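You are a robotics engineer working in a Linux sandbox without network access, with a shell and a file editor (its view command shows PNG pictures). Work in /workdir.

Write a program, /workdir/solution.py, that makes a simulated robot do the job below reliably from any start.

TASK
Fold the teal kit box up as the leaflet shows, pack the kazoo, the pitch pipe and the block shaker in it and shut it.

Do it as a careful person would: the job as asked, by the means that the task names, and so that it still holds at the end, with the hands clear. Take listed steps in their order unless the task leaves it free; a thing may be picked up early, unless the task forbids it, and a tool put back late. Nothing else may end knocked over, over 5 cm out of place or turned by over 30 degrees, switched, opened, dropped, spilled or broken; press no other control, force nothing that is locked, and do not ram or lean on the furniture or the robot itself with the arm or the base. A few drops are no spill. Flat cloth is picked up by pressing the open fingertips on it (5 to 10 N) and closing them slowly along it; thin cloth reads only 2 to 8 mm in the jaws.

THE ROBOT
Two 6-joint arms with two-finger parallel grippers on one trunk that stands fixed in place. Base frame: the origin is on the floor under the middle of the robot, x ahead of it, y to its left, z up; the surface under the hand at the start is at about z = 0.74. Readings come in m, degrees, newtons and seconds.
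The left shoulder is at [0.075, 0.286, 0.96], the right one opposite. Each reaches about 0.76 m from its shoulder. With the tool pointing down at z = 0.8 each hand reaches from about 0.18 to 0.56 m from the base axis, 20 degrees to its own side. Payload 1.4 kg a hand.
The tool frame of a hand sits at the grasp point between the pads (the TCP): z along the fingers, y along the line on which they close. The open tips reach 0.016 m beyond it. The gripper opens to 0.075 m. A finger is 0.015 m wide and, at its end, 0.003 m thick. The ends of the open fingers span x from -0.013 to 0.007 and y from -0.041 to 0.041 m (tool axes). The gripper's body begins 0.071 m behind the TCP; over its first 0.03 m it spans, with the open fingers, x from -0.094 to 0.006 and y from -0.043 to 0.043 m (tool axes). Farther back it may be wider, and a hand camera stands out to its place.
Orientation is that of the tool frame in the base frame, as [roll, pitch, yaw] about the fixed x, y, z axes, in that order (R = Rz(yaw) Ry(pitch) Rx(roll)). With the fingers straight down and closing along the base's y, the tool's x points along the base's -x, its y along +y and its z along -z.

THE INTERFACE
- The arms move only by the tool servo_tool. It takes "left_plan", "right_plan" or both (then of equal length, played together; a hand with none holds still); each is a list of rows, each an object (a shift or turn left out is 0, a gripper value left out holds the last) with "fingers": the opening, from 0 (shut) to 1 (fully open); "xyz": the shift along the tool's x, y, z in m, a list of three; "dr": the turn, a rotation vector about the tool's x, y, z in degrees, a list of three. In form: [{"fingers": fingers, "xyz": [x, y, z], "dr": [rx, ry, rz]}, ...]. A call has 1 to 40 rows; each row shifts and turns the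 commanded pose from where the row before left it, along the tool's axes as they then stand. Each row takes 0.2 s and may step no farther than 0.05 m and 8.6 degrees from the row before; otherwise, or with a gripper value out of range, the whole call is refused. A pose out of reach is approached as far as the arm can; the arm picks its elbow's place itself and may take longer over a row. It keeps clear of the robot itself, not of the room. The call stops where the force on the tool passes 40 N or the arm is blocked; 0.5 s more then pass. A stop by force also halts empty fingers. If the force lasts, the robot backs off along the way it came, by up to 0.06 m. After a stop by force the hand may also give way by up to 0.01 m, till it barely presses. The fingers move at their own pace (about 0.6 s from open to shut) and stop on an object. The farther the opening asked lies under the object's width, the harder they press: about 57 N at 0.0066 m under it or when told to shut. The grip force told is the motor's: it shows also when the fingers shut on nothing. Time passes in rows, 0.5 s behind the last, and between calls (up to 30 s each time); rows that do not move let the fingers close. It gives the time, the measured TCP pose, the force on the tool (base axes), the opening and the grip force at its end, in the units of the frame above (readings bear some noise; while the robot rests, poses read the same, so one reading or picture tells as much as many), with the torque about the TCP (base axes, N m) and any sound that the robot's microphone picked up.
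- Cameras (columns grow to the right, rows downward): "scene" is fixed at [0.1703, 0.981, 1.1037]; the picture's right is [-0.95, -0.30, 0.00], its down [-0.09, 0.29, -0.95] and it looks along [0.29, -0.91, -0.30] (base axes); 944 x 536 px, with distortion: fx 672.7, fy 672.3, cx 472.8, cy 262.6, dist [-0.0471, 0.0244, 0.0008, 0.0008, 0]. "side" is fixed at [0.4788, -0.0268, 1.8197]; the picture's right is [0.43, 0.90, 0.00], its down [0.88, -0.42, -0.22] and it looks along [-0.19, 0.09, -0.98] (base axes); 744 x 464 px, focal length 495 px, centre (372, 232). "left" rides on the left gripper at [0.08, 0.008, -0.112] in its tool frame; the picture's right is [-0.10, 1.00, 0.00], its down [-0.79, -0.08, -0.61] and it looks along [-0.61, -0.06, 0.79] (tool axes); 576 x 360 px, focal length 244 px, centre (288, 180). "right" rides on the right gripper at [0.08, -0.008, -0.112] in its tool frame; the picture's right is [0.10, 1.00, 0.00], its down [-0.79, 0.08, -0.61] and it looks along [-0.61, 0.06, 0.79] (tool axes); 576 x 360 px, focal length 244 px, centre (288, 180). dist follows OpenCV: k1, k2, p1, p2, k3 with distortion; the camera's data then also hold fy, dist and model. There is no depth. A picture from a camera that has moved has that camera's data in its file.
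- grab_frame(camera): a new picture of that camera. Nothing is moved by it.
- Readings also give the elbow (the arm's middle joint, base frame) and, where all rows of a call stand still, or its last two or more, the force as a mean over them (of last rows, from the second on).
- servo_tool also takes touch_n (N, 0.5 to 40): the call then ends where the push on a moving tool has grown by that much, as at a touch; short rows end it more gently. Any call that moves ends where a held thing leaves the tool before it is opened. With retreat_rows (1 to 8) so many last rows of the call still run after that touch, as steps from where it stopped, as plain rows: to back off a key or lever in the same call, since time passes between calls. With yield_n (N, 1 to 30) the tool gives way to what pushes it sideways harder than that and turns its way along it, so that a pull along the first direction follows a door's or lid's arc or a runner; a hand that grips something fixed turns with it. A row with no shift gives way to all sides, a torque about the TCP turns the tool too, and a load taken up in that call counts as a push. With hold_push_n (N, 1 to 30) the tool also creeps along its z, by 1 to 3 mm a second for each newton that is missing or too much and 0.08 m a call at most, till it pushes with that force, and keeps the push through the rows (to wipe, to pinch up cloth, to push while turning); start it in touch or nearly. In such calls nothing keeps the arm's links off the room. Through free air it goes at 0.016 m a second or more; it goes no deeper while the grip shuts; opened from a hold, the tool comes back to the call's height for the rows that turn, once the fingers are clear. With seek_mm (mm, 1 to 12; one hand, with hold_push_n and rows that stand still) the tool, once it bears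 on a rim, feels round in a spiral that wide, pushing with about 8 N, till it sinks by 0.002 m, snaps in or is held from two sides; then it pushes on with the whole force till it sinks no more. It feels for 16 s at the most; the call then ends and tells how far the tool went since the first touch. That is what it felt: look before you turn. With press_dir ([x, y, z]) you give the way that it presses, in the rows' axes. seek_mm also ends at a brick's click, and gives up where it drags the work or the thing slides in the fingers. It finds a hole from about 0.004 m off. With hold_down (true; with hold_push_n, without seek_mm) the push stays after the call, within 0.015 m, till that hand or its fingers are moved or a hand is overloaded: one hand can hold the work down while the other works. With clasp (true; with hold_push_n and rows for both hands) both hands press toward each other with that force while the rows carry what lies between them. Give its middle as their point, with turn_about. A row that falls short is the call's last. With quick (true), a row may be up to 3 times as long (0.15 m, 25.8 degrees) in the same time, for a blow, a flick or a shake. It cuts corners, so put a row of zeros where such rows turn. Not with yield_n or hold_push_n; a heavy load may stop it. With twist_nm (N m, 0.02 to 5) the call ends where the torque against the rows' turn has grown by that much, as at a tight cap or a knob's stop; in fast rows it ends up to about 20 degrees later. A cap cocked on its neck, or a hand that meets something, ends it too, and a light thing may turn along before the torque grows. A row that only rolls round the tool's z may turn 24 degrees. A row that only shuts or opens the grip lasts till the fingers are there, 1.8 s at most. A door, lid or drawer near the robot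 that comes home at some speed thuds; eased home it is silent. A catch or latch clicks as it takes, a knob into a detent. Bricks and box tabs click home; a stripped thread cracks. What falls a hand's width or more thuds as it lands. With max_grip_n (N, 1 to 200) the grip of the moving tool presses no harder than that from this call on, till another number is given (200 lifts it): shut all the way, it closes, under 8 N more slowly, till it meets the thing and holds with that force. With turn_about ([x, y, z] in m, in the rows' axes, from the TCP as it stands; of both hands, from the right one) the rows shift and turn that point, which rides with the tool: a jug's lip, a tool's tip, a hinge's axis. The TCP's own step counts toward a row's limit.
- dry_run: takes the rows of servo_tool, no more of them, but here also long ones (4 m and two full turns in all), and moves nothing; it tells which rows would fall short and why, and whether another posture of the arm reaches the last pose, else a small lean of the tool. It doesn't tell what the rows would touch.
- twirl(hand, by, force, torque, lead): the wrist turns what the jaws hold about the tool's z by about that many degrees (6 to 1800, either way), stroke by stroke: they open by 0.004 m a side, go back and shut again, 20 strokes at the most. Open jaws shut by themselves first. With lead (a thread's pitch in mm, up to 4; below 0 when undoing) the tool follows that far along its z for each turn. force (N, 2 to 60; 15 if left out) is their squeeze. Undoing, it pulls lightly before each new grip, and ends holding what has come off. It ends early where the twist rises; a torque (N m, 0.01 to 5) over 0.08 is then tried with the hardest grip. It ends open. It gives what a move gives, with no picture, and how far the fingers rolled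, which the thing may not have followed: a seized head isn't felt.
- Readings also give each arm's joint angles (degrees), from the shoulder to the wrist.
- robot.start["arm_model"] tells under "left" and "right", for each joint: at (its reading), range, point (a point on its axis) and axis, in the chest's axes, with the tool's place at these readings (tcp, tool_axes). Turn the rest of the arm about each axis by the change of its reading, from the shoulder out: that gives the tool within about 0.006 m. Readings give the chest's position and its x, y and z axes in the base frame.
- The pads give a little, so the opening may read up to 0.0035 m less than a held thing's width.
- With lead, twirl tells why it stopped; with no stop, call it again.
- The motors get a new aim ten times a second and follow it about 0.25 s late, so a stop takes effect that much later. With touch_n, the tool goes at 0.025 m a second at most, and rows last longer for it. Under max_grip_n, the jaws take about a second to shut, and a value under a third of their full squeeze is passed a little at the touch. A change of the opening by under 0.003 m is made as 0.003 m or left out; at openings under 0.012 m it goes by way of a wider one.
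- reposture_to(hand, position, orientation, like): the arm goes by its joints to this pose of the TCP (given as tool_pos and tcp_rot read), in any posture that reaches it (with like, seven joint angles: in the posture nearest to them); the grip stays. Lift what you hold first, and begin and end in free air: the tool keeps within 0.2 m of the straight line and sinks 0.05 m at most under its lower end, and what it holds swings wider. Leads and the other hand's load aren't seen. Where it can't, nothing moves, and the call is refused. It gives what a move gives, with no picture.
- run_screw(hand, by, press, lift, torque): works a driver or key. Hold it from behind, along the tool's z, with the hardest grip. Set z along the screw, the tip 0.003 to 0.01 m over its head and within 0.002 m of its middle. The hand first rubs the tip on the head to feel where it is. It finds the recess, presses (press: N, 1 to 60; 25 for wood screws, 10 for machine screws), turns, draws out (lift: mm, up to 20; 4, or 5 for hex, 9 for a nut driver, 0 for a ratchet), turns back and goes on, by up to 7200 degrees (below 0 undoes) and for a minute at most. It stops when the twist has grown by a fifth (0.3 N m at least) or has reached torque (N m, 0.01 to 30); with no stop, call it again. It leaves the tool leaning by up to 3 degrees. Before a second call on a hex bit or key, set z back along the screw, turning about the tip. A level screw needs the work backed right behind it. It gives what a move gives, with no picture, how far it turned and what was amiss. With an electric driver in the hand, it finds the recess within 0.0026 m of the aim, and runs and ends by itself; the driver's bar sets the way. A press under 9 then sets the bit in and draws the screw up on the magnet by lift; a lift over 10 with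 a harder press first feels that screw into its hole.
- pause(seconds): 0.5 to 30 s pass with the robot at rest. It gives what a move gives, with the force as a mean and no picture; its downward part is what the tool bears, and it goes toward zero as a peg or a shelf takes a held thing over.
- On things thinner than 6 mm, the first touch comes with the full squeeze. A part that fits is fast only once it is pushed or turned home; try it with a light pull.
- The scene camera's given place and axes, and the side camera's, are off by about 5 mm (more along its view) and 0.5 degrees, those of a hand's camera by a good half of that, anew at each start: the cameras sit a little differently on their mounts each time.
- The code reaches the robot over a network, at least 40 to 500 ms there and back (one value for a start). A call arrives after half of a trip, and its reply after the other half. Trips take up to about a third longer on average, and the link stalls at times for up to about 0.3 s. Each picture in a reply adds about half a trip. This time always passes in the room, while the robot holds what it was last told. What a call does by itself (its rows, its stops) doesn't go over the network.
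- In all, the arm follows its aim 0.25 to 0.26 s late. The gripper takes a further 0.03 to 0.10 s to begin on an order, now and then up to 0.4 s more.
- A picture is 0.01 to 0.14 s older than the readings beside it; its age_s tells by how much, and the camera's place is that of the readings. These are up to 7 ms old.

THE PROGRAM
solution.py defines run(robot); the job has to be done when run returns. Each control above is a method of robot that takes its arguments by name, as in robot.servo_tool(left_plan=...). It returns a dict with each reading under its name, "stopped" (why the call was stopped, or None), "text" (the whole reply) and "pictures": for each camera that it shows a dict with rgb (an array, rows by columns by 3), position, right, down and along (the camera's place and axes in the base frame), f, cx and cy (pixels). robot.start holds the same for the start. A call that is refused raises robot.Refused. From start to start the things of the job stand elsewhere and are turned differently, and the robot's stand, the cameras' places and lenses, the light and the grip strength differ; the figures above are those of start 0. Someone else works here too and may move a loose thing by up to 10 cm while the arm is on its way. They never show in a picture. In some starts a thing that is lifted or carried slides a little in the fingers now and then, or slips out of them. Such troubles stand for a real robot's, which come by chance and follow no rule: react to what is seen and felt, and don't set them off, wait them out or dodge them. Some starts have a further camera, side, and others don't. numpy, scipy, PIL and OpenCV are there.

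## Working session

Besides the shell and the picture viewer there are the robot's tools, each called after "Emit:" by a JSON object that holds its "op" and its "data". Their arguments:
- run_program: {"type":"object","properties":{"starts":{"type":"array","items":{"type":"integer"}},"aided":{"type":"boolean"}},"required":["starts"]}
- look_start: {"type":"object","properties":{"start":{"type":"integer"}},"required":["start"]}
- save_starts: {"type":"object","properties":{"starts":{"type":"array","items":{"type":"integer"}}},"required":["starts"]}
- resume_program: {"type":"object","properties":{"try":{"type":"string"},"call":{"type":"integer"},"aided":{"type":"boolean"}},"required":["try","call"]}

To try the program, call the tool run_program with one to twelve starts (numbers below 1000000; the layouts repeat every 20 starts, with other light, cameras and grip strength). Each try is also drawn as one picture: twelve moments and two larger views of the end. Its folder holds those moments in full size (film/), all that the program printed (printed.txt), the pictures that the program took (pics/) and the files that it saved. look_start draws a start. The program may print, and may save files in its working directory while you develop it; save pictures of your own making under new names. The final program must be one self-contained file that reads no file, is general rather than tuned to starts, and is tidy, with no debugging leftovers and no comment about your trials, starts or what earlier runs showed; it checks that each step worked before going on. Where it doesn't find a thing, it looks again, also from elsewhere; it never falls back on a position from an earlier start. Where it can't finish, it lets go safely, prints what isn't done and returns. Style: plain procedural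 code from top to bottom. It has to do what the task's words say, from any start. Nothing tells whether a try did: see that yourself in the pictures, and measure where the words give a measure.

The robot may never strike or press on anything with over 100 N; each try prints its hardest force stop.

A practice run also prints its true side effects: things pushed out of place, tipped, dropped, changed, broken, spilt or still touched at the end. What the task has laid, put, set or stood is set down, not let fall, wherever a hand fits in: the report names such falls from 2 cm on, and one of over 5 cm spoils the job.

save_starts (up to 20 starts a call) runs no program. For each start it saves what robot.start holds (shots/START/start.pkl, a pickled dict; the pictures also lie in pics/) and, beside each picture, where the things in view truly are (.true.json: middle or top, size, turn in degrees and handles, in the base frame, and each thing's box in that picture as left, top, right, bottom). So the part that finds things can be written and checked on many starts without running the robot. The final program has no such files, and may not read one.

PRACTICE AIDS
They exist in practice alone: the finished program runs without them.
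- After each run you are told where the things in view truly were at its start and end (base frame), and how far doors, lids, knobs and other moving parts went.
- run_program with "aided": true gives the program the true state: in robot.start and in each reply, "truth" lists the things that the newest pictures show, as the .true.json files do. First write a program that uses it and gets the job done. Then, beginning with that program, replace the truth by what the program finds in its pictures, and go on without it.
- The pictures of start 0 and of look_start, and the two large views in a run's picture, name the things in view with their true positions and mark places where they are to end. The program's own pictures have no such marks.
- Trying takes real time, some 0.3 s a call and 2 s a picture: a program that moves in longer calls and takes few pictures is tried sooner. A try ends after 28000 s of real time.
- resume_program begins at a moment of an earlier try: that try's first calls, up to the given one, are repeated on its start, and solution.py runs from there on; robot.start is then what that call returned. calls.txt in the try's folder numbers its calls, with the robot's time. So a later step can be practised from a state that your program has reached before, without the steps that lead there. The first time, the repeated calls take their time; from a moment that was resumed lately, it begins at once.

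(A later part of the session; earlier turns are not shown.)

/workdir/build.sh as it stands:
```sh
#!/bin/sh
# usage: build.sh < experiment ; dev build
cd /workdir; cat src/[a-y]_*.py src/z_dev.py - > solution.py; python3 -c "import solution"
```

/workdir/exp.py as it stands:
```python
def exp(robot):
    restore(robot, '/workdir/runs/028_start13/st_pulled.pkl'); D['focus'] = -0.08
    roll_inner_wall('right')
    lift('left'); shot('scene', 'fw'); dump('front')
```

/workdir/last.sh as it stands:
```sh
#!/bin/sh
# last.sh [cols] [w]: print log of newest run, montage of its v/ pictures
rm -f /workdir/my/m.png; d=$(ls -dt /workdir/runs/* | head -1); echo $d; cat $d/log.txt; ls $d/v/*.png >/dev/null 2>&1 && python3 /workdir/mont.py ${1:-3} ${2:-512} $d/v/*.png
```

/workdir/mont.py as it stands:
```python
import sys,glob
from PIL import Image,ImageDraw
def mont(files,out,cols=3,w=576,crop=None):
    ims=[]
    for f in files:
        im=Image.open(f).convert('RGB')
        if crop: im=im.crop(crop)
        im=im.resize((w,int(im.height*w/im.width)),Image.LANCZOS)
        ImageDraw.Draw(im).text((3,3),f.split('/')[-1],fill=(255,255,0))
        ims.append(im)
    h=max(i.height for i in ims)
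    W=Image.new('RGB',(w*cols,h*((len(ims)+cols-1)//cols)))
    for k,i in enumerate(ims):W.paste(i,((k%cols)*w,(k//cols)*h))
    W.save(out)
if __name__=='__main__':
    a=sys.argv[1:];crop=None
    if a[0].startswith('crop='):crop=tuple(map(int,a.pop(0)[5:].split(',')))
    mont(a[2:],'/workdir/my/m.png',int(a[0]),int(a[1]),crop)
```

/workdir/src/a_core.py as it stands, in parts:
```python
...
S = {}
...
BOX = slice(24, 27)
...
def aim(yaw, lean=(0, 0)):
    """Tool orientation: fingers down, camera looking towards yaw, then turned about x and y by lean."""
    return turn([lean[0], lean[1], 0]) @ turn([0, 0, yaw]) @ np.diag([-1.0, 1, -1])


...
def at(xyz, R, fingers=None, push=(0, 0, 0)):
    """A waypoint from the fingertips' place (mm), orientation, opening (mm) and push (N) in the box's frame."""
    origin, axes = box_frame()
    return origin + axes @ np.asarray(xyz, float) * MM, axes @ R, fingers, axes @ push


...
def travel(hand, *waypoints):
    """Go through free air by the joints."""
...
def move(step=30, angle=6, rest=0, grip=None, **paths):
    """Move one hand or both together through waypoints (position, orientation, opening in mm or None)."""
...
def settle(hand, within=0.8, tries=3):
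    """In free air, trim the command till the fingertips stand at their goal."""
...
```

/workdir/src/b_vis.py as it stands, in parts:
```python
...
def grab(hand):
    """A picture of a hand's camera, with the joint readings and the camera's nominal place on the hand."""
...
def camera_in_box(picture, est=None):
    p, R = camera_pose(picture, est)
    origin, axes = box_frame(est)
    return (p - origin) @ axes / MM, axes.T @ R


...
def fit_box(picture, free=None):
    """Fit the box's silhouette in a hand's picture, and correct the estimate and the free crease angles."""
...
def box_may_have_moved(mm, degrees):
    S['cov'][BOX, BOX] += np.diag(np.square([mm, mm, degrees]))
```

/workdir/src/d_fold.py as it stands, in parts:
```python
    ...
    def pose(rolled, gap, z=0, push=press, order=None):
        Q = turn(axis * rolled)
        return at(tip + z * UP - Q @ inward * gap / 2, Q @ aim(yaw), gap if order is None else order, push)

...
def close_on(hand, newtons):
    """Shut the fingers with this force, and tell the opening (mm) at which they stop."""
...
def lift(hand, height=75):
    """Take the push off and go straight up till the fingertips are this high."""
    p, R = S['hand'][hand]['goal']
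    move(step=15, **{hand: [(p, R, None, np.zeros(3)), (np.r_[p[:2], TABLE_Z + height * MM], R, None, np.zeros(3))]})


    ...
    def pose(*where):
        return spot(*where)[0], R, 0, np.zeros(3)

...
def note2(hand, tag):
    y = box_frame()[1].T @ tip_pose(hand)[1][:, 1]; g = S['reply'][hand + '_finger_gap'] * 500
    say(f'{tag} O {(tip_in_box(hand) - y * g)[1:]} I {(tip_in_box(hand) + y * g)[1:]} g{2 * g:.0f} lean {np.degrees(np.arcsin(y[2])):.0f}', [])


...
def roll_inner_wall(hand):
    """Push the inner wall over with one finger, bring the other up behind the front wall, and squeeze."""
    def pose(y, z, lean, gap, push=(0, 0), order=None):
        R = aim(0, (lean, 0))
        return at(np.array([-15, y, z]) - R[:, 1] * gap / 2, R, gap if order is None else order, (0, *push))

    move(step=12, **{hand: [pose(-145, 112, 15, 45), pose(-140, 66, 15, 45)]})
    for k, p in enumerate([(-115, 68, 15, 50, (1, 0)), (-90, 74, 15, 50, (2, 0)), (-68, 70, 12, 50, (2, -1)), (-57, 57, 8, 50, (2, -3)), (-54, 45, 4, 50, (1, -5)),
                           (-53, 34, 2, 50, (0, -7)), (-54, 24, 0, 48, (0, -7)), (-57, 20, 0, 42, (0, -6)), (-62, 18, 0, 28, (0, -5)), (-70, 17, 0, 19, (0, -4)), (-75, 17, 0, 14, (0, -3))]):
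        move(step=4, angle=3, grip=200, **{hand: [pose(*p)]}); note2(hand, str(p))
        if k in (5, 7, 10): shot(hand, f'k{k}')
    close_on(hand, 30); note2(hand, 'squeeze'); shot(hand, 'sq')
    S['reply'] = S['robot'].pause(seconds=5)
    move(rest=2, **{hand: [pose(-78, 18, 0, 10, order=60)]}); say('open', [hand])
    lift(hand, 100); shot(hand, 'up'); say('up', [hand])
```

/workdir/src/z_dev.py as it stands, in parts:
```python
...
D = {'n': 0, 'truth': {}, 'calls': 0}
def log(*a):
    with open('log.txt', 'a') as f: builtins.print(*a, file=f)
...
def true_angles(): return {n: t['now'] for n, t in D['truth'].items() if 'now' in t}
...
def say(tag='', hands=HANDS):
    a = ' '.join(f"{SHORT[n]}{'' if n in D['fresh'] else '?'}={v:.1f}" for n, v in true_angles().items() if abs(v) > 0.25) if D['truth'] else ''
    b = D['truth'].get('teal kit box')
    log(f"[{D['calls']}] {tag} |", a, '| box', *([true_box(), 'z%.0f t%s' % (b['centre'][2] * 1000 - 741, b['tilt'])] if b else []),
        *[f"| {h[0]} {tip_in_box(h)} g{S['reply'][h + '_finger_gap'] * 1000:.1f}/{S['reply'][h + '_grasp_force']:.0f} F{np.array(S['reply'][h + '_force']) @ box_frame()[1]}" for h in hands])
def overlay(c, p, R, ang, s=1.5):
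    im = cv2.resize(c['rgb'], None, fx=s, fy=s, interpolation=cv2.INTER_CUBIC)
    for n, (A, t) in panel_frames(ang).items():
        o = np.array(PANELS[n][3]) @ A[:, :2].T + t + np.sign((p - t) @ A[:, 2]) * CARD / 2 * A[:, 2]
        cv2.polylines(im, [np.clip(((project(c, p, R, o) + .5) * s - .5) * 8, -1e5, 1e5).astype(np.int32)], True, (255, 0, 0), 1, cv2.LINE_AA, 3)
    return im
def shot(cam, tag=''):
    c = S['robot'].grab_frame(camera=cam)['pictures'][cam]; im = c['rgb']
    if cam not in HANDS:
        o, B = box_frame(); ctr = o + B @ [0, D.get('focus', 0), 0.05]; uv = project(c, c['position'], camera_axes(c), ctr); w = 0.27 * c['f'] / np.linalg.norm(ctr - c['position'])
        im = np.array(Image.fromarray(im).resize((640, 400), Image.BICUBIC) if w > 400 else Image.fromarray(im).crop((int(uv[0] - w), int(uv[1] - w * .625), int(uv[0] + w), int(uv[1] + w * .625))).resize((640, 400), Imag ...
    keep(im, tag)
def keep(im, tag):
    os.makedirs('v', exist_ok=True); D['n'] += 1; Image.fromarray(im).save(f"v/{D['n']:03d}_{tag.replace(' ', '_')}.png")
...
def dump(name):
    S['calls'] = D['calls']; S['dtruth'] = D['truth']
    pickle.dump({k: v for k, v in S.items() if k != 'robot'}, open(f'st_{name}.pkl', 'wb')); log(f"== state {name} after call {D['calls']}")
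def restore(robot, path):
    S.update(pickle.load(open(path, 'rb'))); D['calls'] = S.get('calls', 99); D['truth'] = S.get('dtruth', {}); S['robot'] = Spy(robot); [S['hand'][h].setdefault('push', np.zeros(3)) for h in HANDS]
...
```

Emit:
{"op": "resume_program", "data": {"try": "028_start13", "call": 232, "aided": true}}

```text
start 13: the program ran to its end; ended at 617 s after 23 calls; force stops 0; side effects: none; picture: runs/029_start13/film.png
truly, at the start (base frame, m): teal kit box middle [0.365, 0.103, 0.741], turned -3.0 degrees; kazoo middle [0.323, -0.196, 0.753], turned 91.0 degrees; teal kit box inside top [0.365, 0.104, 0.743], turned -3.0 degrees; pitch pipe middle [0.555, -0.205, 0.749], turned 166.0 degrees; block shaker middle [0.412, -0.341, 0.755], turned -123.0 degrees; teal kit box left side middle [0.261, 0.108, 0.741], turned to 0.0 degrees (shut 90.0, open 0.0); teal kit box front wall middle [0.359, -0.007, 0.741], turned to -0.0 degrees (shut 90.0, open 0.0); teal kit box left front ear middle [0.255, -0.003, 0.741], turned to -0.0 degrees (shut 90.0, open 0.0); teal kit box wall top middle [0.357, -0.032, 0.741], turned to -0.0 degrees (shut 90.0, open 0.0); teal kit box inner wall middle [0.356, -0.058, 0.741], turned to 0.0 degrees (shut 90.0, open 0.0); teal kit box back wall middle [0.371, 0.212, 0.741], turned to -0.0 degrees (shut 90.0, open 0.0); teal kit box right side middle [0.469, 0.097, 0.741], turned to 0.0 degrees (shut 90.0, open 0.0); teal kit box left back ear middle [0.267, 0.217, 0.741], turned to 0.0 degrees (shut 90.0, open 0.0); teal kit box right front ear middle [0.462, -0.015, 0.741], turned to -0.0 degrees (shut 90.0, open 0.0); teal kit box right back ear middle [0.475, 0.205, 0.741], turned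 to 0.0 degrees (shut 90.0, open 0.0); leaflet middle [0.61, 0.089, 0.873], turned -91.0 degrees
truly, at the end (base frame, m): teal kit box middle [0.372, 0.098, 0.742], turned -6.0 degrees; kazoo middle [0.323, -0.196, 0.753], turned 91.0 degrees; teal kit box inside top [0.373, 0.099, 0.743], turned -6.0 degrees; pitch pipe middle [0.555, -0.205, 0.749], turned 166.0 degrees; block shaker middle [0.412, -0.341, 0.755], turned -123.0 degrees; teal kit box inner wall middle [0.362, -0.001, 0.8], turned to 33.8 degrees (shut 90.0, open 0.0); teal kit box wall top middle [0.36, -0.016, 0.78], turned to 45.4 degrees (shut 90.0, open 0.0); teal kit box left front ear middle [0.305, 0.016, 0.769], turned to 80.1 degrees (shut 90.0, open 0.0); teal kit box left back ear middle [0.321, 0.19, 0.768], turned to 82.9 degrees (shut 90.0, open 0.0); teal kit box front wall middle [0.362, -0.002, 0.759], turned to 51.9 degrees (shut 90.0, open 0.0); teal kit box left side middle [0.287, 0.107, 0.764], turned to 79.5 degrees (shut 90.0, open 0.0); teal kit box right back ear middle [0.443, 0.182, 0.768], turned to 71.4 degrees (shut 90.0, open 0.0); teal kit box right front ear middle [0.42, 0.004, 0.768], turned to 79.8 degrees (shut 90.0, open 0.0); teal kit box back wall middle [0.384, 0.206, 0.742], turned to 0.0 degrees (shut 90.0, open 0.0); teal kit box right side middle [0.457, 0.089, 0.764], turned to 80.3 degrees (shut 90.0, open 0.0); teal kit box lid middle [0.395, 0.31, 0.741], turned to -0.0 degrees (shut 90.0, open 0.0)
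truly, parts that move: teal kit box left side turns from 90 (shut) to 0 (open) degrees: 0 at the start, 0 to 91.8 on the way, 79.5 at the end; teal kit box front wall turns from 90 (shut) to 0 (open) degrees: -0 at the start, -0 to 91.6 on the way, 51.9 at the end; teal kit box left front ear turns from 90 (shut) to 0 (open) degrees: -0 at the start, -0 to 115 on the way, 80.1 at the end; teal kit box wall top turns from 90 (shut) to 0 (open) degrees: -0 at the start, -0 to 97.6 on the way, 45.4 at the end; teal kit box inner wall turns from 90 (shut) to 0 (open) degrees: 0 at the start, -1.9 to 62.4 on the way, 33.8 at the end; teal kit box back wall turns from 90 (shut) to 0 (open) degrees: -0 at the start, -0 to -0 on the way, 0 at the end; teal kit box right side turns from 90 (shut) to 0 (open) degrees: 0 at the start, 0 to 90.1 on the way, 80.3 at the end; teal kit box left back ear turns from 90 (shut) to 0 (open) degrees: 0 at the start, 0 to 83 on the way, 82.9 at the end
```

```bash
cd /workdir && ./last.sh 3 420
```

```text
/workdir/runs/029_start13
[234] (-115, 68, 15, 50, (1, 0)) O [-161.2   55.3] I [-112.5   68.8] g51 lean 15 | nS=73.0 FW=54.3 nFE=80.1 WT=39.4 IW=4.9 fS=80.1 nBE=82.9 fFE=80.5 fBE=71.7 | box [372.  98.  -6.] z0 t0
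[235] (-90, 74, 15, 50, (2, 0)) O [-133.3   62.1] I [-84.6  76. ] g51 lean 16 | nS=73.0 FW=69.4 nFE=82.2 WT=47.8 IW=6.0 fS=80.1 nBE=82.9 fFE=84.8 fBE=71.7 | box [372.  98.  -6.] z0 t0
[236] (-68, 70, 12, 50, (2, -1)) O [-114.4   59.2] I [-65.   70.2] g51 lean 13 | nS=73.1 FW=80.9 nFE=93.8 WT=54.7 IW=7.4 fS=80.1 nBE=82.9 fFE=87.5 fBE=71.7 | box [372.  98.  -6.] z0 t0
[237] (-57, 57, 8, 50, (2, -3)) O [-100.8   49.7] I [-50.9  57.8] g51 lean 9 | nS=78.7 FW=90.7 nFE=111.5 WT=62.2 IW=11.1 fS=82.7 nBE=82.9 fFE=101.9 fBE=71.6 | box [372.  98.  -6.] z0 t0
[238] (-54, 45, 4, 50, (1, -5)) O [-99.1  46.9] I [-48.8  51.5] g51 lean 5 | nS=81.9 FW=91.6 nFE=115.0 WT=63.0 IW=19.2 fS=83.8 nBE=82.9 fFE=103.5 fBE=71.6 | box [372.  98.  -6.] z0 t0
[239] (-53, 34, 2, 50, (0, -7)) O [-99.9  35.5] I [-49.3  38.3] g51 lean 3 | nS=91.8 FW=90.9 nFE=110.5 WT=83.0 IW=18.7 fS=89.5 nBE=82.9 fFE=97.0 fBE=71.6 | box [372.  98.  -6.] z0 t0
[241] (-54, 24, 0, 48, (0, -7)) O [-96.9  35.8] I [-49.5  37.4] g47 lean 2 | nS=91.8 FW=90.7 nFE=109.6 WT=83.2 IW=19.2 fS=88.6 nBE=82.9 fFE=93.7 fBE=71.6 | box [372.  98.  -6.] z0 t0
[242] (-57, 20, 0, 42, (0, -6)) O [-91.8  35.3] I [-49.6  36.8] g42 lean 2 | nS=91.8 FW=90.7 nFE=109.0 WT=83.2 IW=19.8 fS=88.6 nBE=82.9 fFE=93.6 fBE=71.6 | box [372.  98.  -6.] z0 t0
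[244] (-62, 18, 0, 28, (0, -5)) O [-87.2  35.5] I [-56.8  36.2] g30 lean 1 | nS=91.8 FW=90.8 nFE=106.2 WT=71.6 IW=41.0 fS=88.5 nBE=82.9 fFE=98.3 fBE=71.6 | box [372.  98.  -6.] z0 t0
[245] (-70, 17, 0, 19, (0, -4)) O [-88.3  25.1] I [-70.4  25.2] g18 lean 0 | nS=90.2 FW=90.0 nFE=91.2 WT=97.6 IW=58.4 fS=90.1 nBE=82.9 fFE=90.7 fBE=71.6 | box [372.  98.  -6.] z0 t0
[246] (-75, 17, 0, 14, (0, -3)) O [-89.1  24.9] I [-72.5  25. ] g17 lean 1 | nS=89.9 FW=89.9 nFE=89.7 WT=96.0 IW=60.8 fS=89.9 nBE=82.9 fFE=89.6 fBE=71.6 | box [372.  98.  -6.] z0 t0
[248] squeeze O [-89.3  24.8] I [-72.7  24.9] g17 lean 1 | nS=89.9 FW=89.7 nFE=89.6 WT=95.9 IW=61.1 fS=89.9 nBE=82.9 fFE=89.6 fBE=71.6 | box [372.  98.  -6.] z0 t0
[251] open | nS=88.6 FW=86.3 nFE=89.3 WT=82.4 IW=47.2 fS=88.6 nBE=82.9 fFE=89.3 fBE=71.6 | box [372.  98.  -6.] z0 t0 | r [-13.1 -80.5  23.5] g60.2/0 F[1.4 1.1 1. ]
[253] up | nS=79.5 FW=51.9 nFE=80.1 WT=45.4 IW=33.8 fS=83.3 nBE=82.9 fFE=82.1 fBE=71.6 | box [372.  98.  -6.] z0 t0 | r [-14.9 -84.6  97.3] g60.2/0 F[-1.  -0.9 -2.1]
== state front after call 255
```

View /workdir/my/m.png

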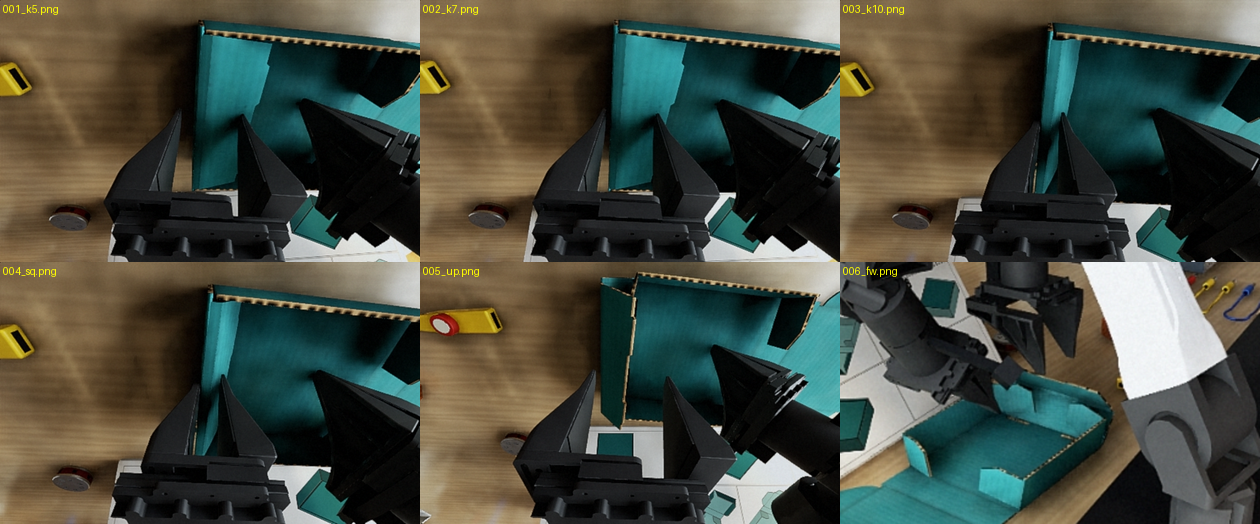

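```bash
cd /workdir && python3 - <<'E'
s=open('src/d_fold.py').read()
a=s.index("    for k, p in enumerate([(-115, 68"); b=s.index("    S['reply'] = S['robot'].pause(seconds=5)\n    move(rest=2")
s=s[:a]+'''    move(step=5, angle=3, **{hand: [pose(-115, 68, 15, 50, (1, 0)), pose(-90, 74, 15, 50, (2, 0)), pose(-68, 70, 12, 50, (2, -1)), pose(-57, 57, 6, 50, (2, -3)), pose(-53, 42, 0, 50, (1, -5))]})
    for k, p in enumerate([(-53, 33, -2, 42, (0, -5)), (-58, 28, -4, 32, (0, -4)), (-65, 22, -5, 24, (0, -4)), (-69, 20, -5, 20, (0, -3))]):
        move(step=4, angle=3, grip=200, **{hand: [pose(*p)]}); note2(hand, str(p))
    dump('half')
    for k, p in enumerate([(-72, 23, -5, 17, (0, 0), 0), (-74, 24, 0, 15, (0, 0), 0), (-75, 25, 5, 13, (0, 0), 0), (-76, 25, 10, 12, (0, 0), 0), (-77, 25, 5, 11, (0, 0), 0), (-78, 24, 0, 10, (0, 0), 0), (-78, 23, -4, 10, (0, -3), 0)]):
        move(step=4, angle=2, grip=30, rest=2, **{hand: [pose(*p)]}); note2(hand, str(p))
    close_on(hand, 55); note2(hand, 'squeeze'); shot(hand, 'sq')
'''+s[b:]
open('src/d_fold.py','w').write(s)
E
./build.sh < exp.py
```

```text
(no output)
```

Emit:
{"op": "resume_program", "data": {"try": "028_start13", "call": 232, "aided": true}}

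```text
start 13: the program ran to its end; ended at 607 s after 13 calls; force stops 0; side effects: wb box is still touched; wb box roll is still touched; wb box inner is still touched; picture: runs/030_start13/film.png
truly, at the start (base frame, m): teal kit box middle [0.365, 0.103, 0.741], turned -3.0 degrees; kazoo middle [0.323, -0.196, 0.753], turned 91.0 degrees; teal kit box inside top [0.365, 0.104, 0.743], turned -3.0 degrees; pitch pipe middle [0.555, -0.205, 0.749], turned 166.0 degrees; block shaker middle [0.412, -0.341, 0.755], turned -123.0 degrees; teal kit box left side middle [0.261, 0.108, 0.741], turned to 0.0 degrees (shut 90.0, open 0.0); teal kit box front wall middle [0.359, -0.007, 0.741], turned to -0.0 degrees (shut 90.0, open 0.0); teal kit box left front ear middle [0.255, -0.003, 0.741], turned to -0.0 degrees (shut 90.0, open 0.0); teal kit box wall top middle [0.357, -0.032, 0.741], turned to -0.0 degrees (shut 90.0, open 0.0); teal kit box inner wall middle [0.356, -0.058, 0.741], turned to 0.0 degrees (shut 90.0, open 0.0); teal kit box back wall middle [0.371, 0.212, 0.741], turned to -0.0 degrees (shut 90.0, open 0.0); teal kit box right side middle [0.469, 0.097, 0.741], turned to 0.0 degrees (shut 90.0, open 0.0); teal kit box left back ear middle [0.267, 0.217, 0.741], turned to 0.0 degrees (shut 90.0, open 0.0); teal kit box right front ear middle [0.462, -0.015, 0.741], turned to -0.0 degrees (shut 90.0, open 0.0); teal kit box right back ear middle [0.475, 0.205, 0.741], turned to 0.0 degrees (shut 90.0, open 0.0); leaflet middle [0.61, 0.089, 0.873], turned -91.0 degrees
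truly, at the end (base frame, m): teal kit box middle [0.372, 0.098, 0.741], turned -6.0 degrees; kazoo middle [0.323, -0.196, 0.753], turned 91.0 degrees; teal kit box inside top [0.373, 0.099, 0.743], turned -6.0 degrees; pitch pipe middle [0.555, -0.205, 0.749], turned 166.0 degrees; block shaker middle [0.412, -0.341, 0.755], turned -123.0 degrees; teal kit box wall top middle [0.363, 0.013, 0.788], turned to 73.2 degrees (shut 90.0, open 0.0); teal kit box inner wall middle [0.366, 0.038, 0.787], turned to 24.3 degrees (shut 90.0, open 0.0); teal kit box front wall middle [0.363, 0.011, 0.764], turned to 87.7 degrees (shut 90.0, open 0.0); teal kit box left front ear middle [0.31, 0.021, 0.765], turned to 89.4 degrees (shut 90.0, open 0.0); teal kit box left back ear middle [0.325, 0.19, 0.765], turned to 82.9 degrees (shut 90.0, open 0.0); teal kit box back wall middle [0.384, 0.206, 0.742], turned to 0.0 degrees (shut 90.0, open 0.0); teal kit box left side middle [0.291, 0.107, 0.764], turned to 87.6 degrees (shut 90.0, open 0.0); teal kit box right front ear middle [0.417, 0.009, 0.765], turned to 89.4 degrees (shut 90.0, open 0.0); teal kit box right back ear middle [0.44, 0.182, 0.765], turned to 71.7 degrees (shut 90.0, open 0.0); teal kit box right side middle [0.454, 0.089, 0.764], turned to 87.6 degrees (shut 90.0, open 0.0); teal kit box lid middle [0.395, 0.31, 0.742], turned to -0.0 degrees (shut 90.0, open 0.0)
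truly, parts that move: teal kit box left side turns from 90 (shut) to 0 (open) degrees: 0 at the start, 0 to 91.8 on the way, 87.6 at the end; teal kit box front wall turns from 90 (shut) to 0 (open) degrees: -0 at the start, -0 to 91.6 on the way, 87.7 at the end; teal kit box left front ear turns from 90 (shut) to 0 (open) degrees: -0 at the start, -0 to 114 on the way, 89.4 at the end; teal kit box wall top turns from 90 (shut) to 0 (open) degrees: -0 at the start, -0 to 98.8 on the way, 73.2 at the end; teal kit box inner wall turns from 90 (shut) to 0 (open) degrees: 0 at the start, 0 to 49.1 on the way, 24.3 at the end; teal kit box back wall turns from 90 (shut) to 0 (open) degrees: -0 at the start, -0 to -0 on the way, 0 at the end; teal kit box right side turns from 90 (shut) to 0 (open) degrees: 0 at the start, 0 to 90.1 on the way, 87.6 at the end; teal kit box left back ear turns from 90 (shut) to 0 (open) degrees: 0 at the start, 0 to 82.9 on the way, 82.9 at the end
```

```bash
cd /workdir && ./last.sh 3 420
```

```text
/workdir/runs/030_start13
[235] (-53, 33, -2, 42, (0, -5)) O [-92.9  40.1] I [-50.7  39.3] g42 lean -1 | nS=91.7 FW=91.0 nFE=110.4 WT=83.0 IW=18.4 fS=89.7 nBE=82.9 fFE=100.6 fBE=71.7 | box [372.  98.  -6.] z0 t0
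[236] (-58, 28, -4, 32, (0, -4)) O [-88.6  40. ] I [-54.   38.4] g35 lean -3 | nS=91.8 FW=89.6 nFE=107.1 WT=84.1 IW=21.0 fS=88.9 nBE=82.9 fFE=95.2 fBE=71.7 | box [372.  98.  -6.] z0 t0
[237] (-65, 22, -5, 24, (0, -4)) O [-87.8  39.6] I [-61.6  37.8] g26 lean -4 | nS=91.8 FW=90.7 nFE=105.1 WT=71.8 IW=42.4 fS=87.9 nBE=82.9 fFE=93.9 fBE=71.7 | box [372.  98.  -6.] z0 t0
[238] (-69, 20, -5, 20, (0, -3)) O [-87.8  39.9] I [-64.9  38.4] g23 lean -4 | nS=91.8 FW=90.6 nFE=103.3 WT=69.7 IW=48.9 fS=87.9 nBE=82.9 fFE=91.8 fBE=71.7 | box [372.  98.  -6.] z0 t0
== state half after call 238
[239] (-72, 23, -5, 17, (0, 0), 0) O [-88.7  41. ] I [-77.2  40.1] g12 lean -5 | nS=90.3 FW=90.6 nFE=91.5 WT=98.1 IW=49.1 fS=90.1 nBE=82.9 fFE=90.8 fBE=71.7 | box [372.  98.  -6.] z0 t0
[240] (-74, 24, 0, 15, (0, 0), 0) O [-88.   40.9] I [-77.4  40.9] g11 lean 0 | nS=90.3 FW=90.5 nFE=90.0 WT=98.2 IW=47.9 fS=90.1 nBE=82.9 fFE=90.0 fBE=71.7 | box [372.  98.  -6.] z0 t0
[241] (-75, 25, 5, 13, (0, 0), 0) O [-87.3  40.8] I [-77.1  41.8] g10 lean 5 | nS=90.3 FW=90.5 nFE=90.0 WT=98.1 IW=41.5 fS=90.1 nBE=82.9 fFE=90.0 fBE=71.7 | box [372.  98.  -6.] z0 t0
[242] (-76, 25, 10, 12, (0, 0), 0) O [-86.9  41.2] I [-77.8  42.9] g9 lean 11 | nS=90.3 FW=90.6 nFE=90.0 WT=98.6 IW=34.3 fS=90.1 nBE=82.9 fFE=90.0 fBE=71.7 | box [372.  98.  -6.] z0 t0
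[243] (-77, 25, 5, 11, (0, 0), 0) O [-87.   41.6] I [-78.1  42.5] g9 lean 6 | nS=90.3 FW=90.6 nFE=90.0 WT=98.8 IW=33.8 fS=90.1 nBE=82.9 fFE=90.0 fBE=71.7 | box [372.  98.  -6.] z0 t0
ERR Failed('a move was cut short: stopped in row 5 (right hand): the held thing left the tool; the commanded pose is now the measured one') ["exp:roll_inner_wall('right')", 'roll_inner_wall:move(step=4, angle=2, grip=30, rest=2, **{hand: [pose(*p)]}); note2(ha', 'move:play({hand: solve(hand, poses[hand] + poses[hand][-1:] * rest) for han', 'play:send({hand: [step_to(hand, *row) for row in path[first:first + 40]] fo']
[244] end | nS=87.7 FW=87.7 nFE=89.4 WT=73.2 IW=24.3 fS=87.7 nBE=82.9 fFE=89.4 fBE=71.7 | box [372.  98.  -6.] z0 t0 | l [-14.7  22.4   3.5] g0.0/41 F[0.7 0.7 0.3] | r [-14.7 -82.   48.9] g0.0/41 F[1.2 0.3 3.5]
```

```bash
cd /workdir && python3 - <<'E'
s=open('src/d_fold.py').read()
a=s.index("    for k, p in enumerate([(-53, 33"); b=s.index("    S['reply'] = S['robot'].pause(seconds=5)\n    move(rest=2")
s=s[:a]+'''    for k, p in enumerate([(-53, 28, 0, 46, (0, -6)), (-64, 22, 0, 23, (0, -6)), (-64, 20, 0, 34, (0, -6)), (-68, 18, 0, 19, (0, -5)), (-68, 17, 0, 29, (0, -4)), (-69, 18, -3, 19, (0, -1))]):
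        move(step=4, angle=3, grip=200, rest=1, **{hand: [pose(*p)]}); note2(hand, str(p))
    dump('half')
    for k, p in enumerate([(-72, 19, -3, 17, (0, 0), 8), (-74, 20, 0, 15, (0, 0), 8), (-75, 21, 5, 13, (0, 0), 6), (-76, 21, 10, 12, (0, 0), 6), (-77, 21, 5, 11, (0, 0), 6), (-78, 20, 0, 10, (0, 0), 5), (-78, 19, -4, 10, (0, -3), 5)]):
        move(step=4, angle=2, grip=30, rest=2, **{hand: [pose(*p)]}); note2(hand, str(p))
    close_on(hand, 55); note2(hand, 'squeeze'); shot(hand, 'sq')
'''+s[b:]
open('src/d_fold.py','w').write(s)
E
./build.sh < exp.py
```

```text
(no output)
```

Emit:
{"op": "resume_program", "data": {"try": "028_start13", "call": 232, "aided": true}}

```text
start 13: the program ran to its end; ended at 628 s after 23 calls; force stops 0; side effects: none; picture: runs/031_start13/film.png
truly, at the start (base frame, m): teal kit box middle [0.365, 0.103, 0.741], turned -3.0 degrees; kazoo middle [0.323, -0.196, 0.753], turned 91.0 degrees; teal kit box inside top [0.365, 0.104, 0.743], turned -3.0 degrees; pitch pipe middle [0.555, -0.205, 0.749], turned 166.0 degrees; block shaker middle [0.412, -0.341, 0.755], turned -123.0 degrees; teal kit box left side middle [0.261, 0.108, 0.741], turned to 0.0 degrees (shut 90.0, open 0.0); teal kit box front wall middle [0.359, -0.007, 0.741], turned to -0.0 degrees (shut 90.0, open 0.0); teal kit box left front ear middle [0.255, -0.003, 0.741], turned to -0.0 degrees (shut 90.0, open 0.0); teal kit box wall top middle [0.357, -0.032, 0.741], turned to -0.0 degrees (shut 90.0, open 0.0); teal kit box inner wall middle [0.356, -0.058, 0.741], turned to 0.0 degrees (shut 90.0, open 0.0); teal kit box back wall middle [0.371, 0.212, 0.741], turned to -0.0 degrees (shut 90.0, open 0.0); teal kit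 box right side middle [0.469, 0.097, 0.741], turned to 0.0 degrees (shut 90.0, open 0.0); teal kit box left back ear middle [0.267, 0.217, 0.741], turned to 0.0 degrees (shut 90.0, open 0.0); teal kit box right front ear middle [0.462, -0.015, 0.741], turned to -0.0 degrees (shut 90.0, open 0.0); teal kit box right back ear middle [0.475, 0.205, 0.741], turned to 0.0 degrees (shut 90.0, open 0.0); leaflet middle [0.61, 0.089, 0.873], turned -91.0 degrees
truly, at the end (base frame, m): teal kit box middle [0.372, 0.097, 0.742], turned -6.0 degrees; kazoo middle [0.323, -0.196, 0.753], turned 91.0 degrees; teal kit box inside top [0.372, 0.099, 0.743], turned -6.0 degrees; pitch pipe middle [0.555, -0.205, 0.749], turned 166.0 degrees; block shaker middle [0.412, -0.341, 0.755], turned -123.0 degrees; teal kit box wall top middle [0.363, 0.014, 0.787], turned to 75.6 degrees (shut 90.0, open 0.0); teal kit box inner wall middle [0.363, 0.018, 0.766], turned to 103.2 degrees (shut 90.0, open 0.0); teal kit box front wall middle [0.362, 0.011, 0.764], turned to 89.6 degrees (shut 90.0, open 0.0); teal kit box left back ear middle [0.325, 0.189, 0.765], turned to 82.9 degrees (shut 90.0, open 0.0); teal kit box left front ear middle [0.31, 0.02, 0.765], turned to 89.6 degrees (shut 90.0, open 0.0); teal kit box left side middle [0.291, 0.106, 0.764], turned to 88.5 degrees (shut 90.0, open 0.0); teal kit box right back ear middle [0.44, 0.182, 0.765], turned to 70.8 degrees (shut 90.0, open 0.0); teal kit box right front ear middle [0.416, 0.008, 0.765], turned to 89.6 degrees (shut 90.0, open 0.0); teal kit box back wall middle [0.384, 0.206, 0.742], turned to 0.0 degrees (shut 90.0, open 0.0); teal kit box right side middle [0.454, 0.088, 0.764], turned to 88.5 degrees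 (shut 90.0, open 0.0); teal kit box lid middle [0.396, 0.309, 0.742], turned to -0.0 degrees (shut 90.0, open 0.0)
truly, parts that move: teal kit box left side turns from 90 (shut) to 0 (open) degrees: 0 at the start, 0 to 91.8 on the way, 88.5 at the end; teal kit box front wall turns from 90 (shut) to 0 (open) degrees: -0 at the start, -0 to 91.6 on the way, 89.6 at the end; teal kit box left front ear turns from 90 (shut) to 0 (open) degrees: -0 at the start, -0 to 114 on the way, 89.6 at the end; teal kit box wall top turns from 90 (shut) to 0 (open) degrees: -0 at the start, -0 to 97.6 on the way, 75.6 at the end; teal kit box inner wall turns from 90 (shut) to 0 (open) degrees: 0 at the start, 0 to 113.2 on the way, 103.2 at the end; teal kit box back wall turns from 90 (shut) to 0 (open) degrees: -0 at the start, -0 to 0.1 on the way, 0 at the end; teal kit box right side turns from 90 (shut) to 0 (open) degrees: 0 at the start, 0 to 90 on the way, 88.5 at the end; teal kit box left back ear turns from 90 (shut) to 0 (open) degrees: 0 at the start, 0 to 82.9 on the way, 82.9 at the end
```

```bash
cd /workdir && ./last.sh 3 420
```

```text
/workdir/runs/031_start13
[235] (-53, 28, 0, 46, (0, -6)) O [-96.9  37.2] I [-50.5  37.9] g46 lean 1 | nS=91.8 FW=91.0 nFE=108.9 WT=82.9 IW=19.9 fS=90.0 nBE=82.9 fFE=101.1 fBE=71.7 | box [372.  98.  -6.] z0 t0
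[236] (-64, 22, 0, 23, (0, -6)) O [-87.5  36.2] I [-61.6  36.4] g26 lean 1 | nS=91.8 FW=90.8 nFE=104.4 WT=66.9 IW=50.9 fS=88.7 nBE=82.9 fFE=96.2 fBE=71.7 | box [372.  98.  -6.] z0 t0
[237] (-64, 20, 0, 34, (0, -6)) O [-95.8  21.1] I [-61.9  21.6] g34 lean 1 | nS=89.9 FW=88.0 nFE=89.9 WT=96.2 IW=44.1 fS=89.9 nBE=82.9 fFE=89.5 fBE=71.7 | box [372.  98.  -6.] z0 t0
[238] (-68, 18, 0, 19, (0, -5)) O [-89.   19.7] I [-69.5  19.6] g20 lean -0 | nS=90.0 FW=88.7 nFE=89.5 WT=97.6 IW=60.3 fS=90.0 nBE=82.9 fFE=89.5 fBE=71.7 | box [372.  98.  -6.] z0 t0
[239] (-68, 17, 0, 29, (0, -4)) O [-92.5  11.5] I [-63.7  12. ] g29 lean 1 | nS=89.9 FW=88.4 nFE=89.5 WT=96.6 IW=56.0 fS=89.9 nBE=82.9 fFE=89.5 fBE=71.7 | box [372.  98.  -6.] z0 t0
[240] (-69, 18, -3, 19, (0, -1)) O [-88.9  12.5] I [-67.1  11.8] g22 lean -2 | nS=89.1 FW=90.5 nFE=90.0 WT=87.8 IW=71.7 fS=89.2 nBE=82.9 fFE=90.0 fBE=71.7 | box [372.  98.  -6.] z1 t0
== state half after call 240
[241] (-72, 19, -3, 17, (0, 0), 8) O [-89.3  13.4] I [-79.7  12.9] g10 lean -3 | nS=89.1 FW=90.5 nFE=90.0 WT=70.0 IW=110.1 fS=89.1 nBE=82.9 fFE=90.0 fBE=71.7 | box [372.  98.  -6.] z0 t0
[242] (-74, 20, 0, 15, (0, 0), 8) O [-88.7  13.4] I [-79.7  13.3] g9 lean -0 | nS=88.6 FW=90.0 nFE=89.6 WT=70.1 IW=110.0 fS=88.7 nBE=82.9 fFE=89.6 fBE=71.7 | box [372.  98.  -6.] z0 t0
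[243] (-75, 21, 5, 13, (0, 0), 6) O [-88.3  13.6] I [-79.   14.2] g9 lean 4 | nS=88.5 FW=90.0 nFE=89.6 WT=68.2 IW=111.8 fS=88.7 nBE=82.9 fFE=89.6 fBE=71.7 | box [372.  98.  -6.] z0 t0
[244] (-76, 21, 10, 12, (0, 0), 6) O [-89.1  13.3] I [-77.4  15.1] g12 lean 9 | nS=88.5 FW=89.9 nFE=89.6 WT=63.0 IW=113.2 fS=88.6 nBE=82.9 fFE=89.6 fBE=71.1 | box [372.  97.  -7.] z0 t0
[245] (-77, 21, 5, 11, (0, 0), 6) O [-89.4  13.1] I [-80.1  13.7] g9 lean 4 | nS=88.5 FW=89.9 nFE=89.6 WT=70.7 IW=109.4 fS=88.6 nBE=82.9 fFE=89.6 fBE=71.0 | box [372.  97.  -7.] z0 t0
[246] (-78, 20, 0, 10, (0, 0), 5) O [-89.2  12.9] I [-80.6  12.8] g9 lean -0 | nS=88.5 FW=90.0 nFE=89.6 WT=73.5 IW=106.8 fS=88.6 nBE=82.9 fFE=89.6 fBE=71.0 | box [372.  97.  -7.] z0 t0
[247] (-78, 19, -4, 10, (0, -3), 5) O [-90.4  12.6] I [-81.1  12. ] g9 lean -4 | nS=88.6 FW=90.6 nFE=90.0 WT=75.9 IW=104.5 fS=88.7 nBE=82.9 fFE=90.0 fBE=71.0 | box [372.  97.  -6.] z0 t0
[248] squeeze O [-90.5  12.8] I [-81.2  12.1] g9 lean -4 | nS=88.6 FW=90.6 nFE=90.0 WT=76.0 IW=104.4 fS=88.7 nBE=82.9 fFE=90.0 fBE=71.0 | box [372.  97.  -6.] z1 t0
[251] open | nS=88.5 FW=89.6 nFE=89.6 WT=75.6 IW=103.2 fS=88.6 nBE=82.9 fFE=89.6 fBE=71.0 | box [372.  97.  -6.] z0 t0 | r [-17.6 -84.1  14.9] g60.2/0 F[ 0.3  3.9 -0.2]
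[253] up | nS=88.5 FW=89.6 nFE=89.6 WT=75.6 IW=103.2 fS=88.6 nBE=82.9 fFE=89.6 fBE=71.0 | box [372.  97.  -6.] z0 t0 | r [-15.1 -84.8  97.1] g60.2/0 F[-0.4 -1.8 -3.1]
== state front after call 255
```

```bash
cd /workdir && tail -22 runs/031_start13/calls.txt | cut -c1-200; cat > exp.py <<'E'
def exp(robot):
    restore(robot, '/workdir/runs/031_start13/st_front.pkl'); D['focus'] = -0.08; S['angles'].update(true_angles())
    c = grab('right'); box_may_have_moved(2, .5); log(fit_box(c), S['fit'][2:], S['est'][BOX]); keep(overlay(c, *camera_in_box(c), S['angles']), 'r')
    R = aim(80)
    travel('right', at((-5, -81, 80), R, 0))
    move(step=5, right=[at((-5, -81, 52), R, 0)]); settle('right')
    for n in (0, 5, 10, 16, 24):
        move(step=3, right=[at((-5, -81, 46), R, 0, (0, 0, -n))]); say(f'press {n}', ['right']); log([l for l in S['reply']['text'].splitlines() if not re.match('(left|right|chest|time)', l)], [k for k in S['reply'] if not re.match('(left|right|chest|time)', k)])
    lift('right', 100); say('up'); shot('right', 'seated'); shot('scene', 'seated'); dump('seated')
E
./build.sh < exp.py
```

```text
234 588.4 s servo_tool
235 590.3 s servo_tool
236 591.7 s servo_tool
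237 593.2 s servo_tool
238 594.7 s servo_tool
239 596.2 s servo_tool
240 597.6 s servo_tool
241 599.7 s servo_tool
242 601.3 s servo_tool
243 603.2 s servo_tool
244 605.6 s servo_tool
245 607.5 s servo_tool
246 609.9 s servo_tool
247 612.1 s servo_tool
248 613.7 s servo_tool
249 614.0 s grab_frame
250 620.1 s pause
251 621.5 s servo_tool
252 623.8 s servo_tool
253 624.1 s grab_frame
254 626.9 s servo_tool
255 627.2 s grab_frame
```

Emit:
{"op": "resume_program", "data": {"try": "031_start13", "call": 255, "aided": true}}

```text
start 13: the program ran to its end; ended at 640 s after 9 calls; force stops 0; side effects: wb box roll is still touched; picture: runs/032_start13/film.png
truly, at the start (base frame, m): teal kit box middle [0.365, 0.103, 0.741], turned -3.0 degrees; kazoo middle [0.323, -0.196, 0.753], turned 91.0 degrees; teal kit box inside top [0.365, 0.104, 0.743], turned -3.0 degrees; pitch pipe middle [0.555, -0.205, 0.749], turned 166.0 degrees; block shaker middle [0.412, -0.341, 0.755], turned -123.0 degrees; teal kit box left side middle [0.261, 0.108, 0.741], turned to 0.0 degrees (shut 90.0, open 0.0); teal kit box front wall middle [0.359, -0.007, 0.741], turned to -0.0 degrees (shut 90.0, open 0.0); teal kit box left front ear middle [0.255, -0.003, 0.741], turned to -0.0 degrees (shut 90.0, open 0.0); teal kit box wall top middle [0.357, -0.032, 0.741], turned to -0.0 degrees (shut 90.0, open 0.0); teal kit box inner wall middle [0.356, -0.058, 0.741], turned to 0.0 degrees (shut 90.0, open 0.0); teal kit box back wall middle [0.371, 0.212, 0.741], turned to -0.0 degrees (shut 90.0, open 0.0); teal kit box right side middle [0.469, 0.097, 0.741], turned to 0.0 degrees (shut 90.0, open 0.0); teal kit box left back ear middle [0.267, 0.217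, 0.741], turned to 0.0 degrees (shut 90.0, open 0.0); teal kit box right front ear middle [0.462, -0.015, 0.741], turned to -0.0 degrees (shut 90.0, open 0.0); teal kit box right back ear middle [0.475, 0.205, 0.741], turned to 0.0 degrees (shut 90.0, open 0.0); leaflet middle [0.61, 0.089, 0.873], turned -91.0 degrees
truly, at the end (base frame, m): teal kit box middle [0.372, 0.097, 0.742], turned -6.0 degrees; kazoo middle [0.323, -0.196, 0.753], turned 91.0 degrees; teal kit box inside top [0.372, 0.099, 0.743], turned -6.0 degrees; pitch pipe middle [0.555, -0.205, 0.749], turned 166.0 degrees; block shaker middle [0.412, -0.341, 0.755], turned -123.0 degrees; teal kit box wall top middle [0.363, 0.014, 0.787], turned to 80.6 degrees (shut 90.0, open 0.0); teal kit box inner wall middle [0.363, 0.018, 0.765], turned to 98.4 degrees (shut 90.0, open 0.0); teal kit box front wall middle [0.362, 0.011, 0.764], turned to 89.4 degrees (shut 90.0, open 0.0); teal kit box left front ear middle [0.31, 0.02, 0.765], turned to 89.6 degrees (shut 90.0, open 0.0); teal kit box right front ear middle [0.416, 0.008, 0.765], turned to 89.6 degrees (shut 90.0, open 0.0); teal kit box left back ear middle [0.325, 0.189, 0.764], turned to 82.9 degrees (shut 90.0, open 0.0); teal kit box left side middle [0.291, 0.106, 0.764], turned to 88.7 degrees (shut 90.0, open 0.0); teal kit box right back ear middle [0.44, 0.182, 0.764], turned to 70.8 degrees (shut 90.0, open 0.0); teal kit box back wall middle [0.384, 0.206, 0.742], turned to -0.0 degrees (shut 90.0, open 0.0); teal kit box right side middle [0.454, 0.088, 0.764], turned to 88.7 degrees (shut 90.0, open 0.0); teal kit box lid middle [0.396, 0.309, 0.742], turned to 0.0 degrees (shut 90.0, open 0.0)
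truly, parts that move: teal kit box left side turns from 90 (shut) to 0 (open) degrees: 0 at the start, 0 to 91.8 on the way, 88.7 at the end; teal kit box front wall turns from 90 (shut) to 0 (open) degrees: -0 at the start, -0 to 91.6 on the way, 89.4 at the end; teal kit box left front ear turns from 90 (shut) to 0 (open) degrees: -0 at the start, -0 to 114 on the way, 89.6 at the end; teal kit box wall top turns from 90 (shut) to 0 (open) degrees: -0 at the start, -0 to 97.6 on the way, 80.6 at the end; teal kit box inner wall turns from 90 (shut) to 0 (open) degrees: 0 at the start, 0 to 113.2 on the way, 98.4 at the end; teal kit box back wall turns from 90 (shut) to 0 (open) degrees: -0 at the start, -0 to 0.1 on the way, -0 at the end; teal kit box right side turns from 90 (shut) to 0 (open) degrees: 0 at the start, 0 to 90 on the way, 88.7 at the end; teal kit box left back ear turns from 90 (shut) to 0 (open) degrees: 0 at the start, 0 to 82.9 on the way, 82.9 at the end
```

```bash
cd /workdir && ./last.sh 3 560
```

```text
/workdir/runs/032_start13
0 (32, 79, array([-5.7,  1.9,  0.4,  0.1,  0. ,  0.1])) [372.3  91.6  -6.8]
[262] press 0 | nS=88.7 FW=89.5 nFE=89.6 WT=80.2 IW=98.8 fS=88.7 nBE=82.9 fFE=89.6 fBE=70.8 | box [372.  97.  -6.] z0 t0 | r [ -5.4 -81.2  48.1] g0.0/36 F[-0.2 -1.9  3.8]
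[] ['stopped', 'text', 'truth', 'pictures']
   SOUND heard: click, click
ERR Failed("a move was cut short: ['right hand out of reach, approached as far as the arm can: row 1 (row 1: the arm would meet the other arm; short by 0.01 m and 1.0 degrees)']") ["exp:move(step=3, right=[at((-5, -81, 46), R, 0, (0, 0, -n))]); say(f'press", 'move:play({hand: solve(hand, poses[hand] + poses[hand][-1:] * rest) for han', 'play:send({hand: [step_to(hand, *row) for row in path[first:first + 40]] fo']
[263] end | nS=88.7 FW=89.4 nFE=89.6 WT=80.6 IW=98.4 fS=88.7 nBE=82.9 fFE=89.6 fBE=70.8 | box [372.  97.  -6.] z1 t0 | l [-8.3 22.  76. ] g0.0/40 F[-0.8  0.5 -1.6] | r [ -5.8 -81.5  47.6] g0.0/36 F[-3.8 -4.7  5.4]
```

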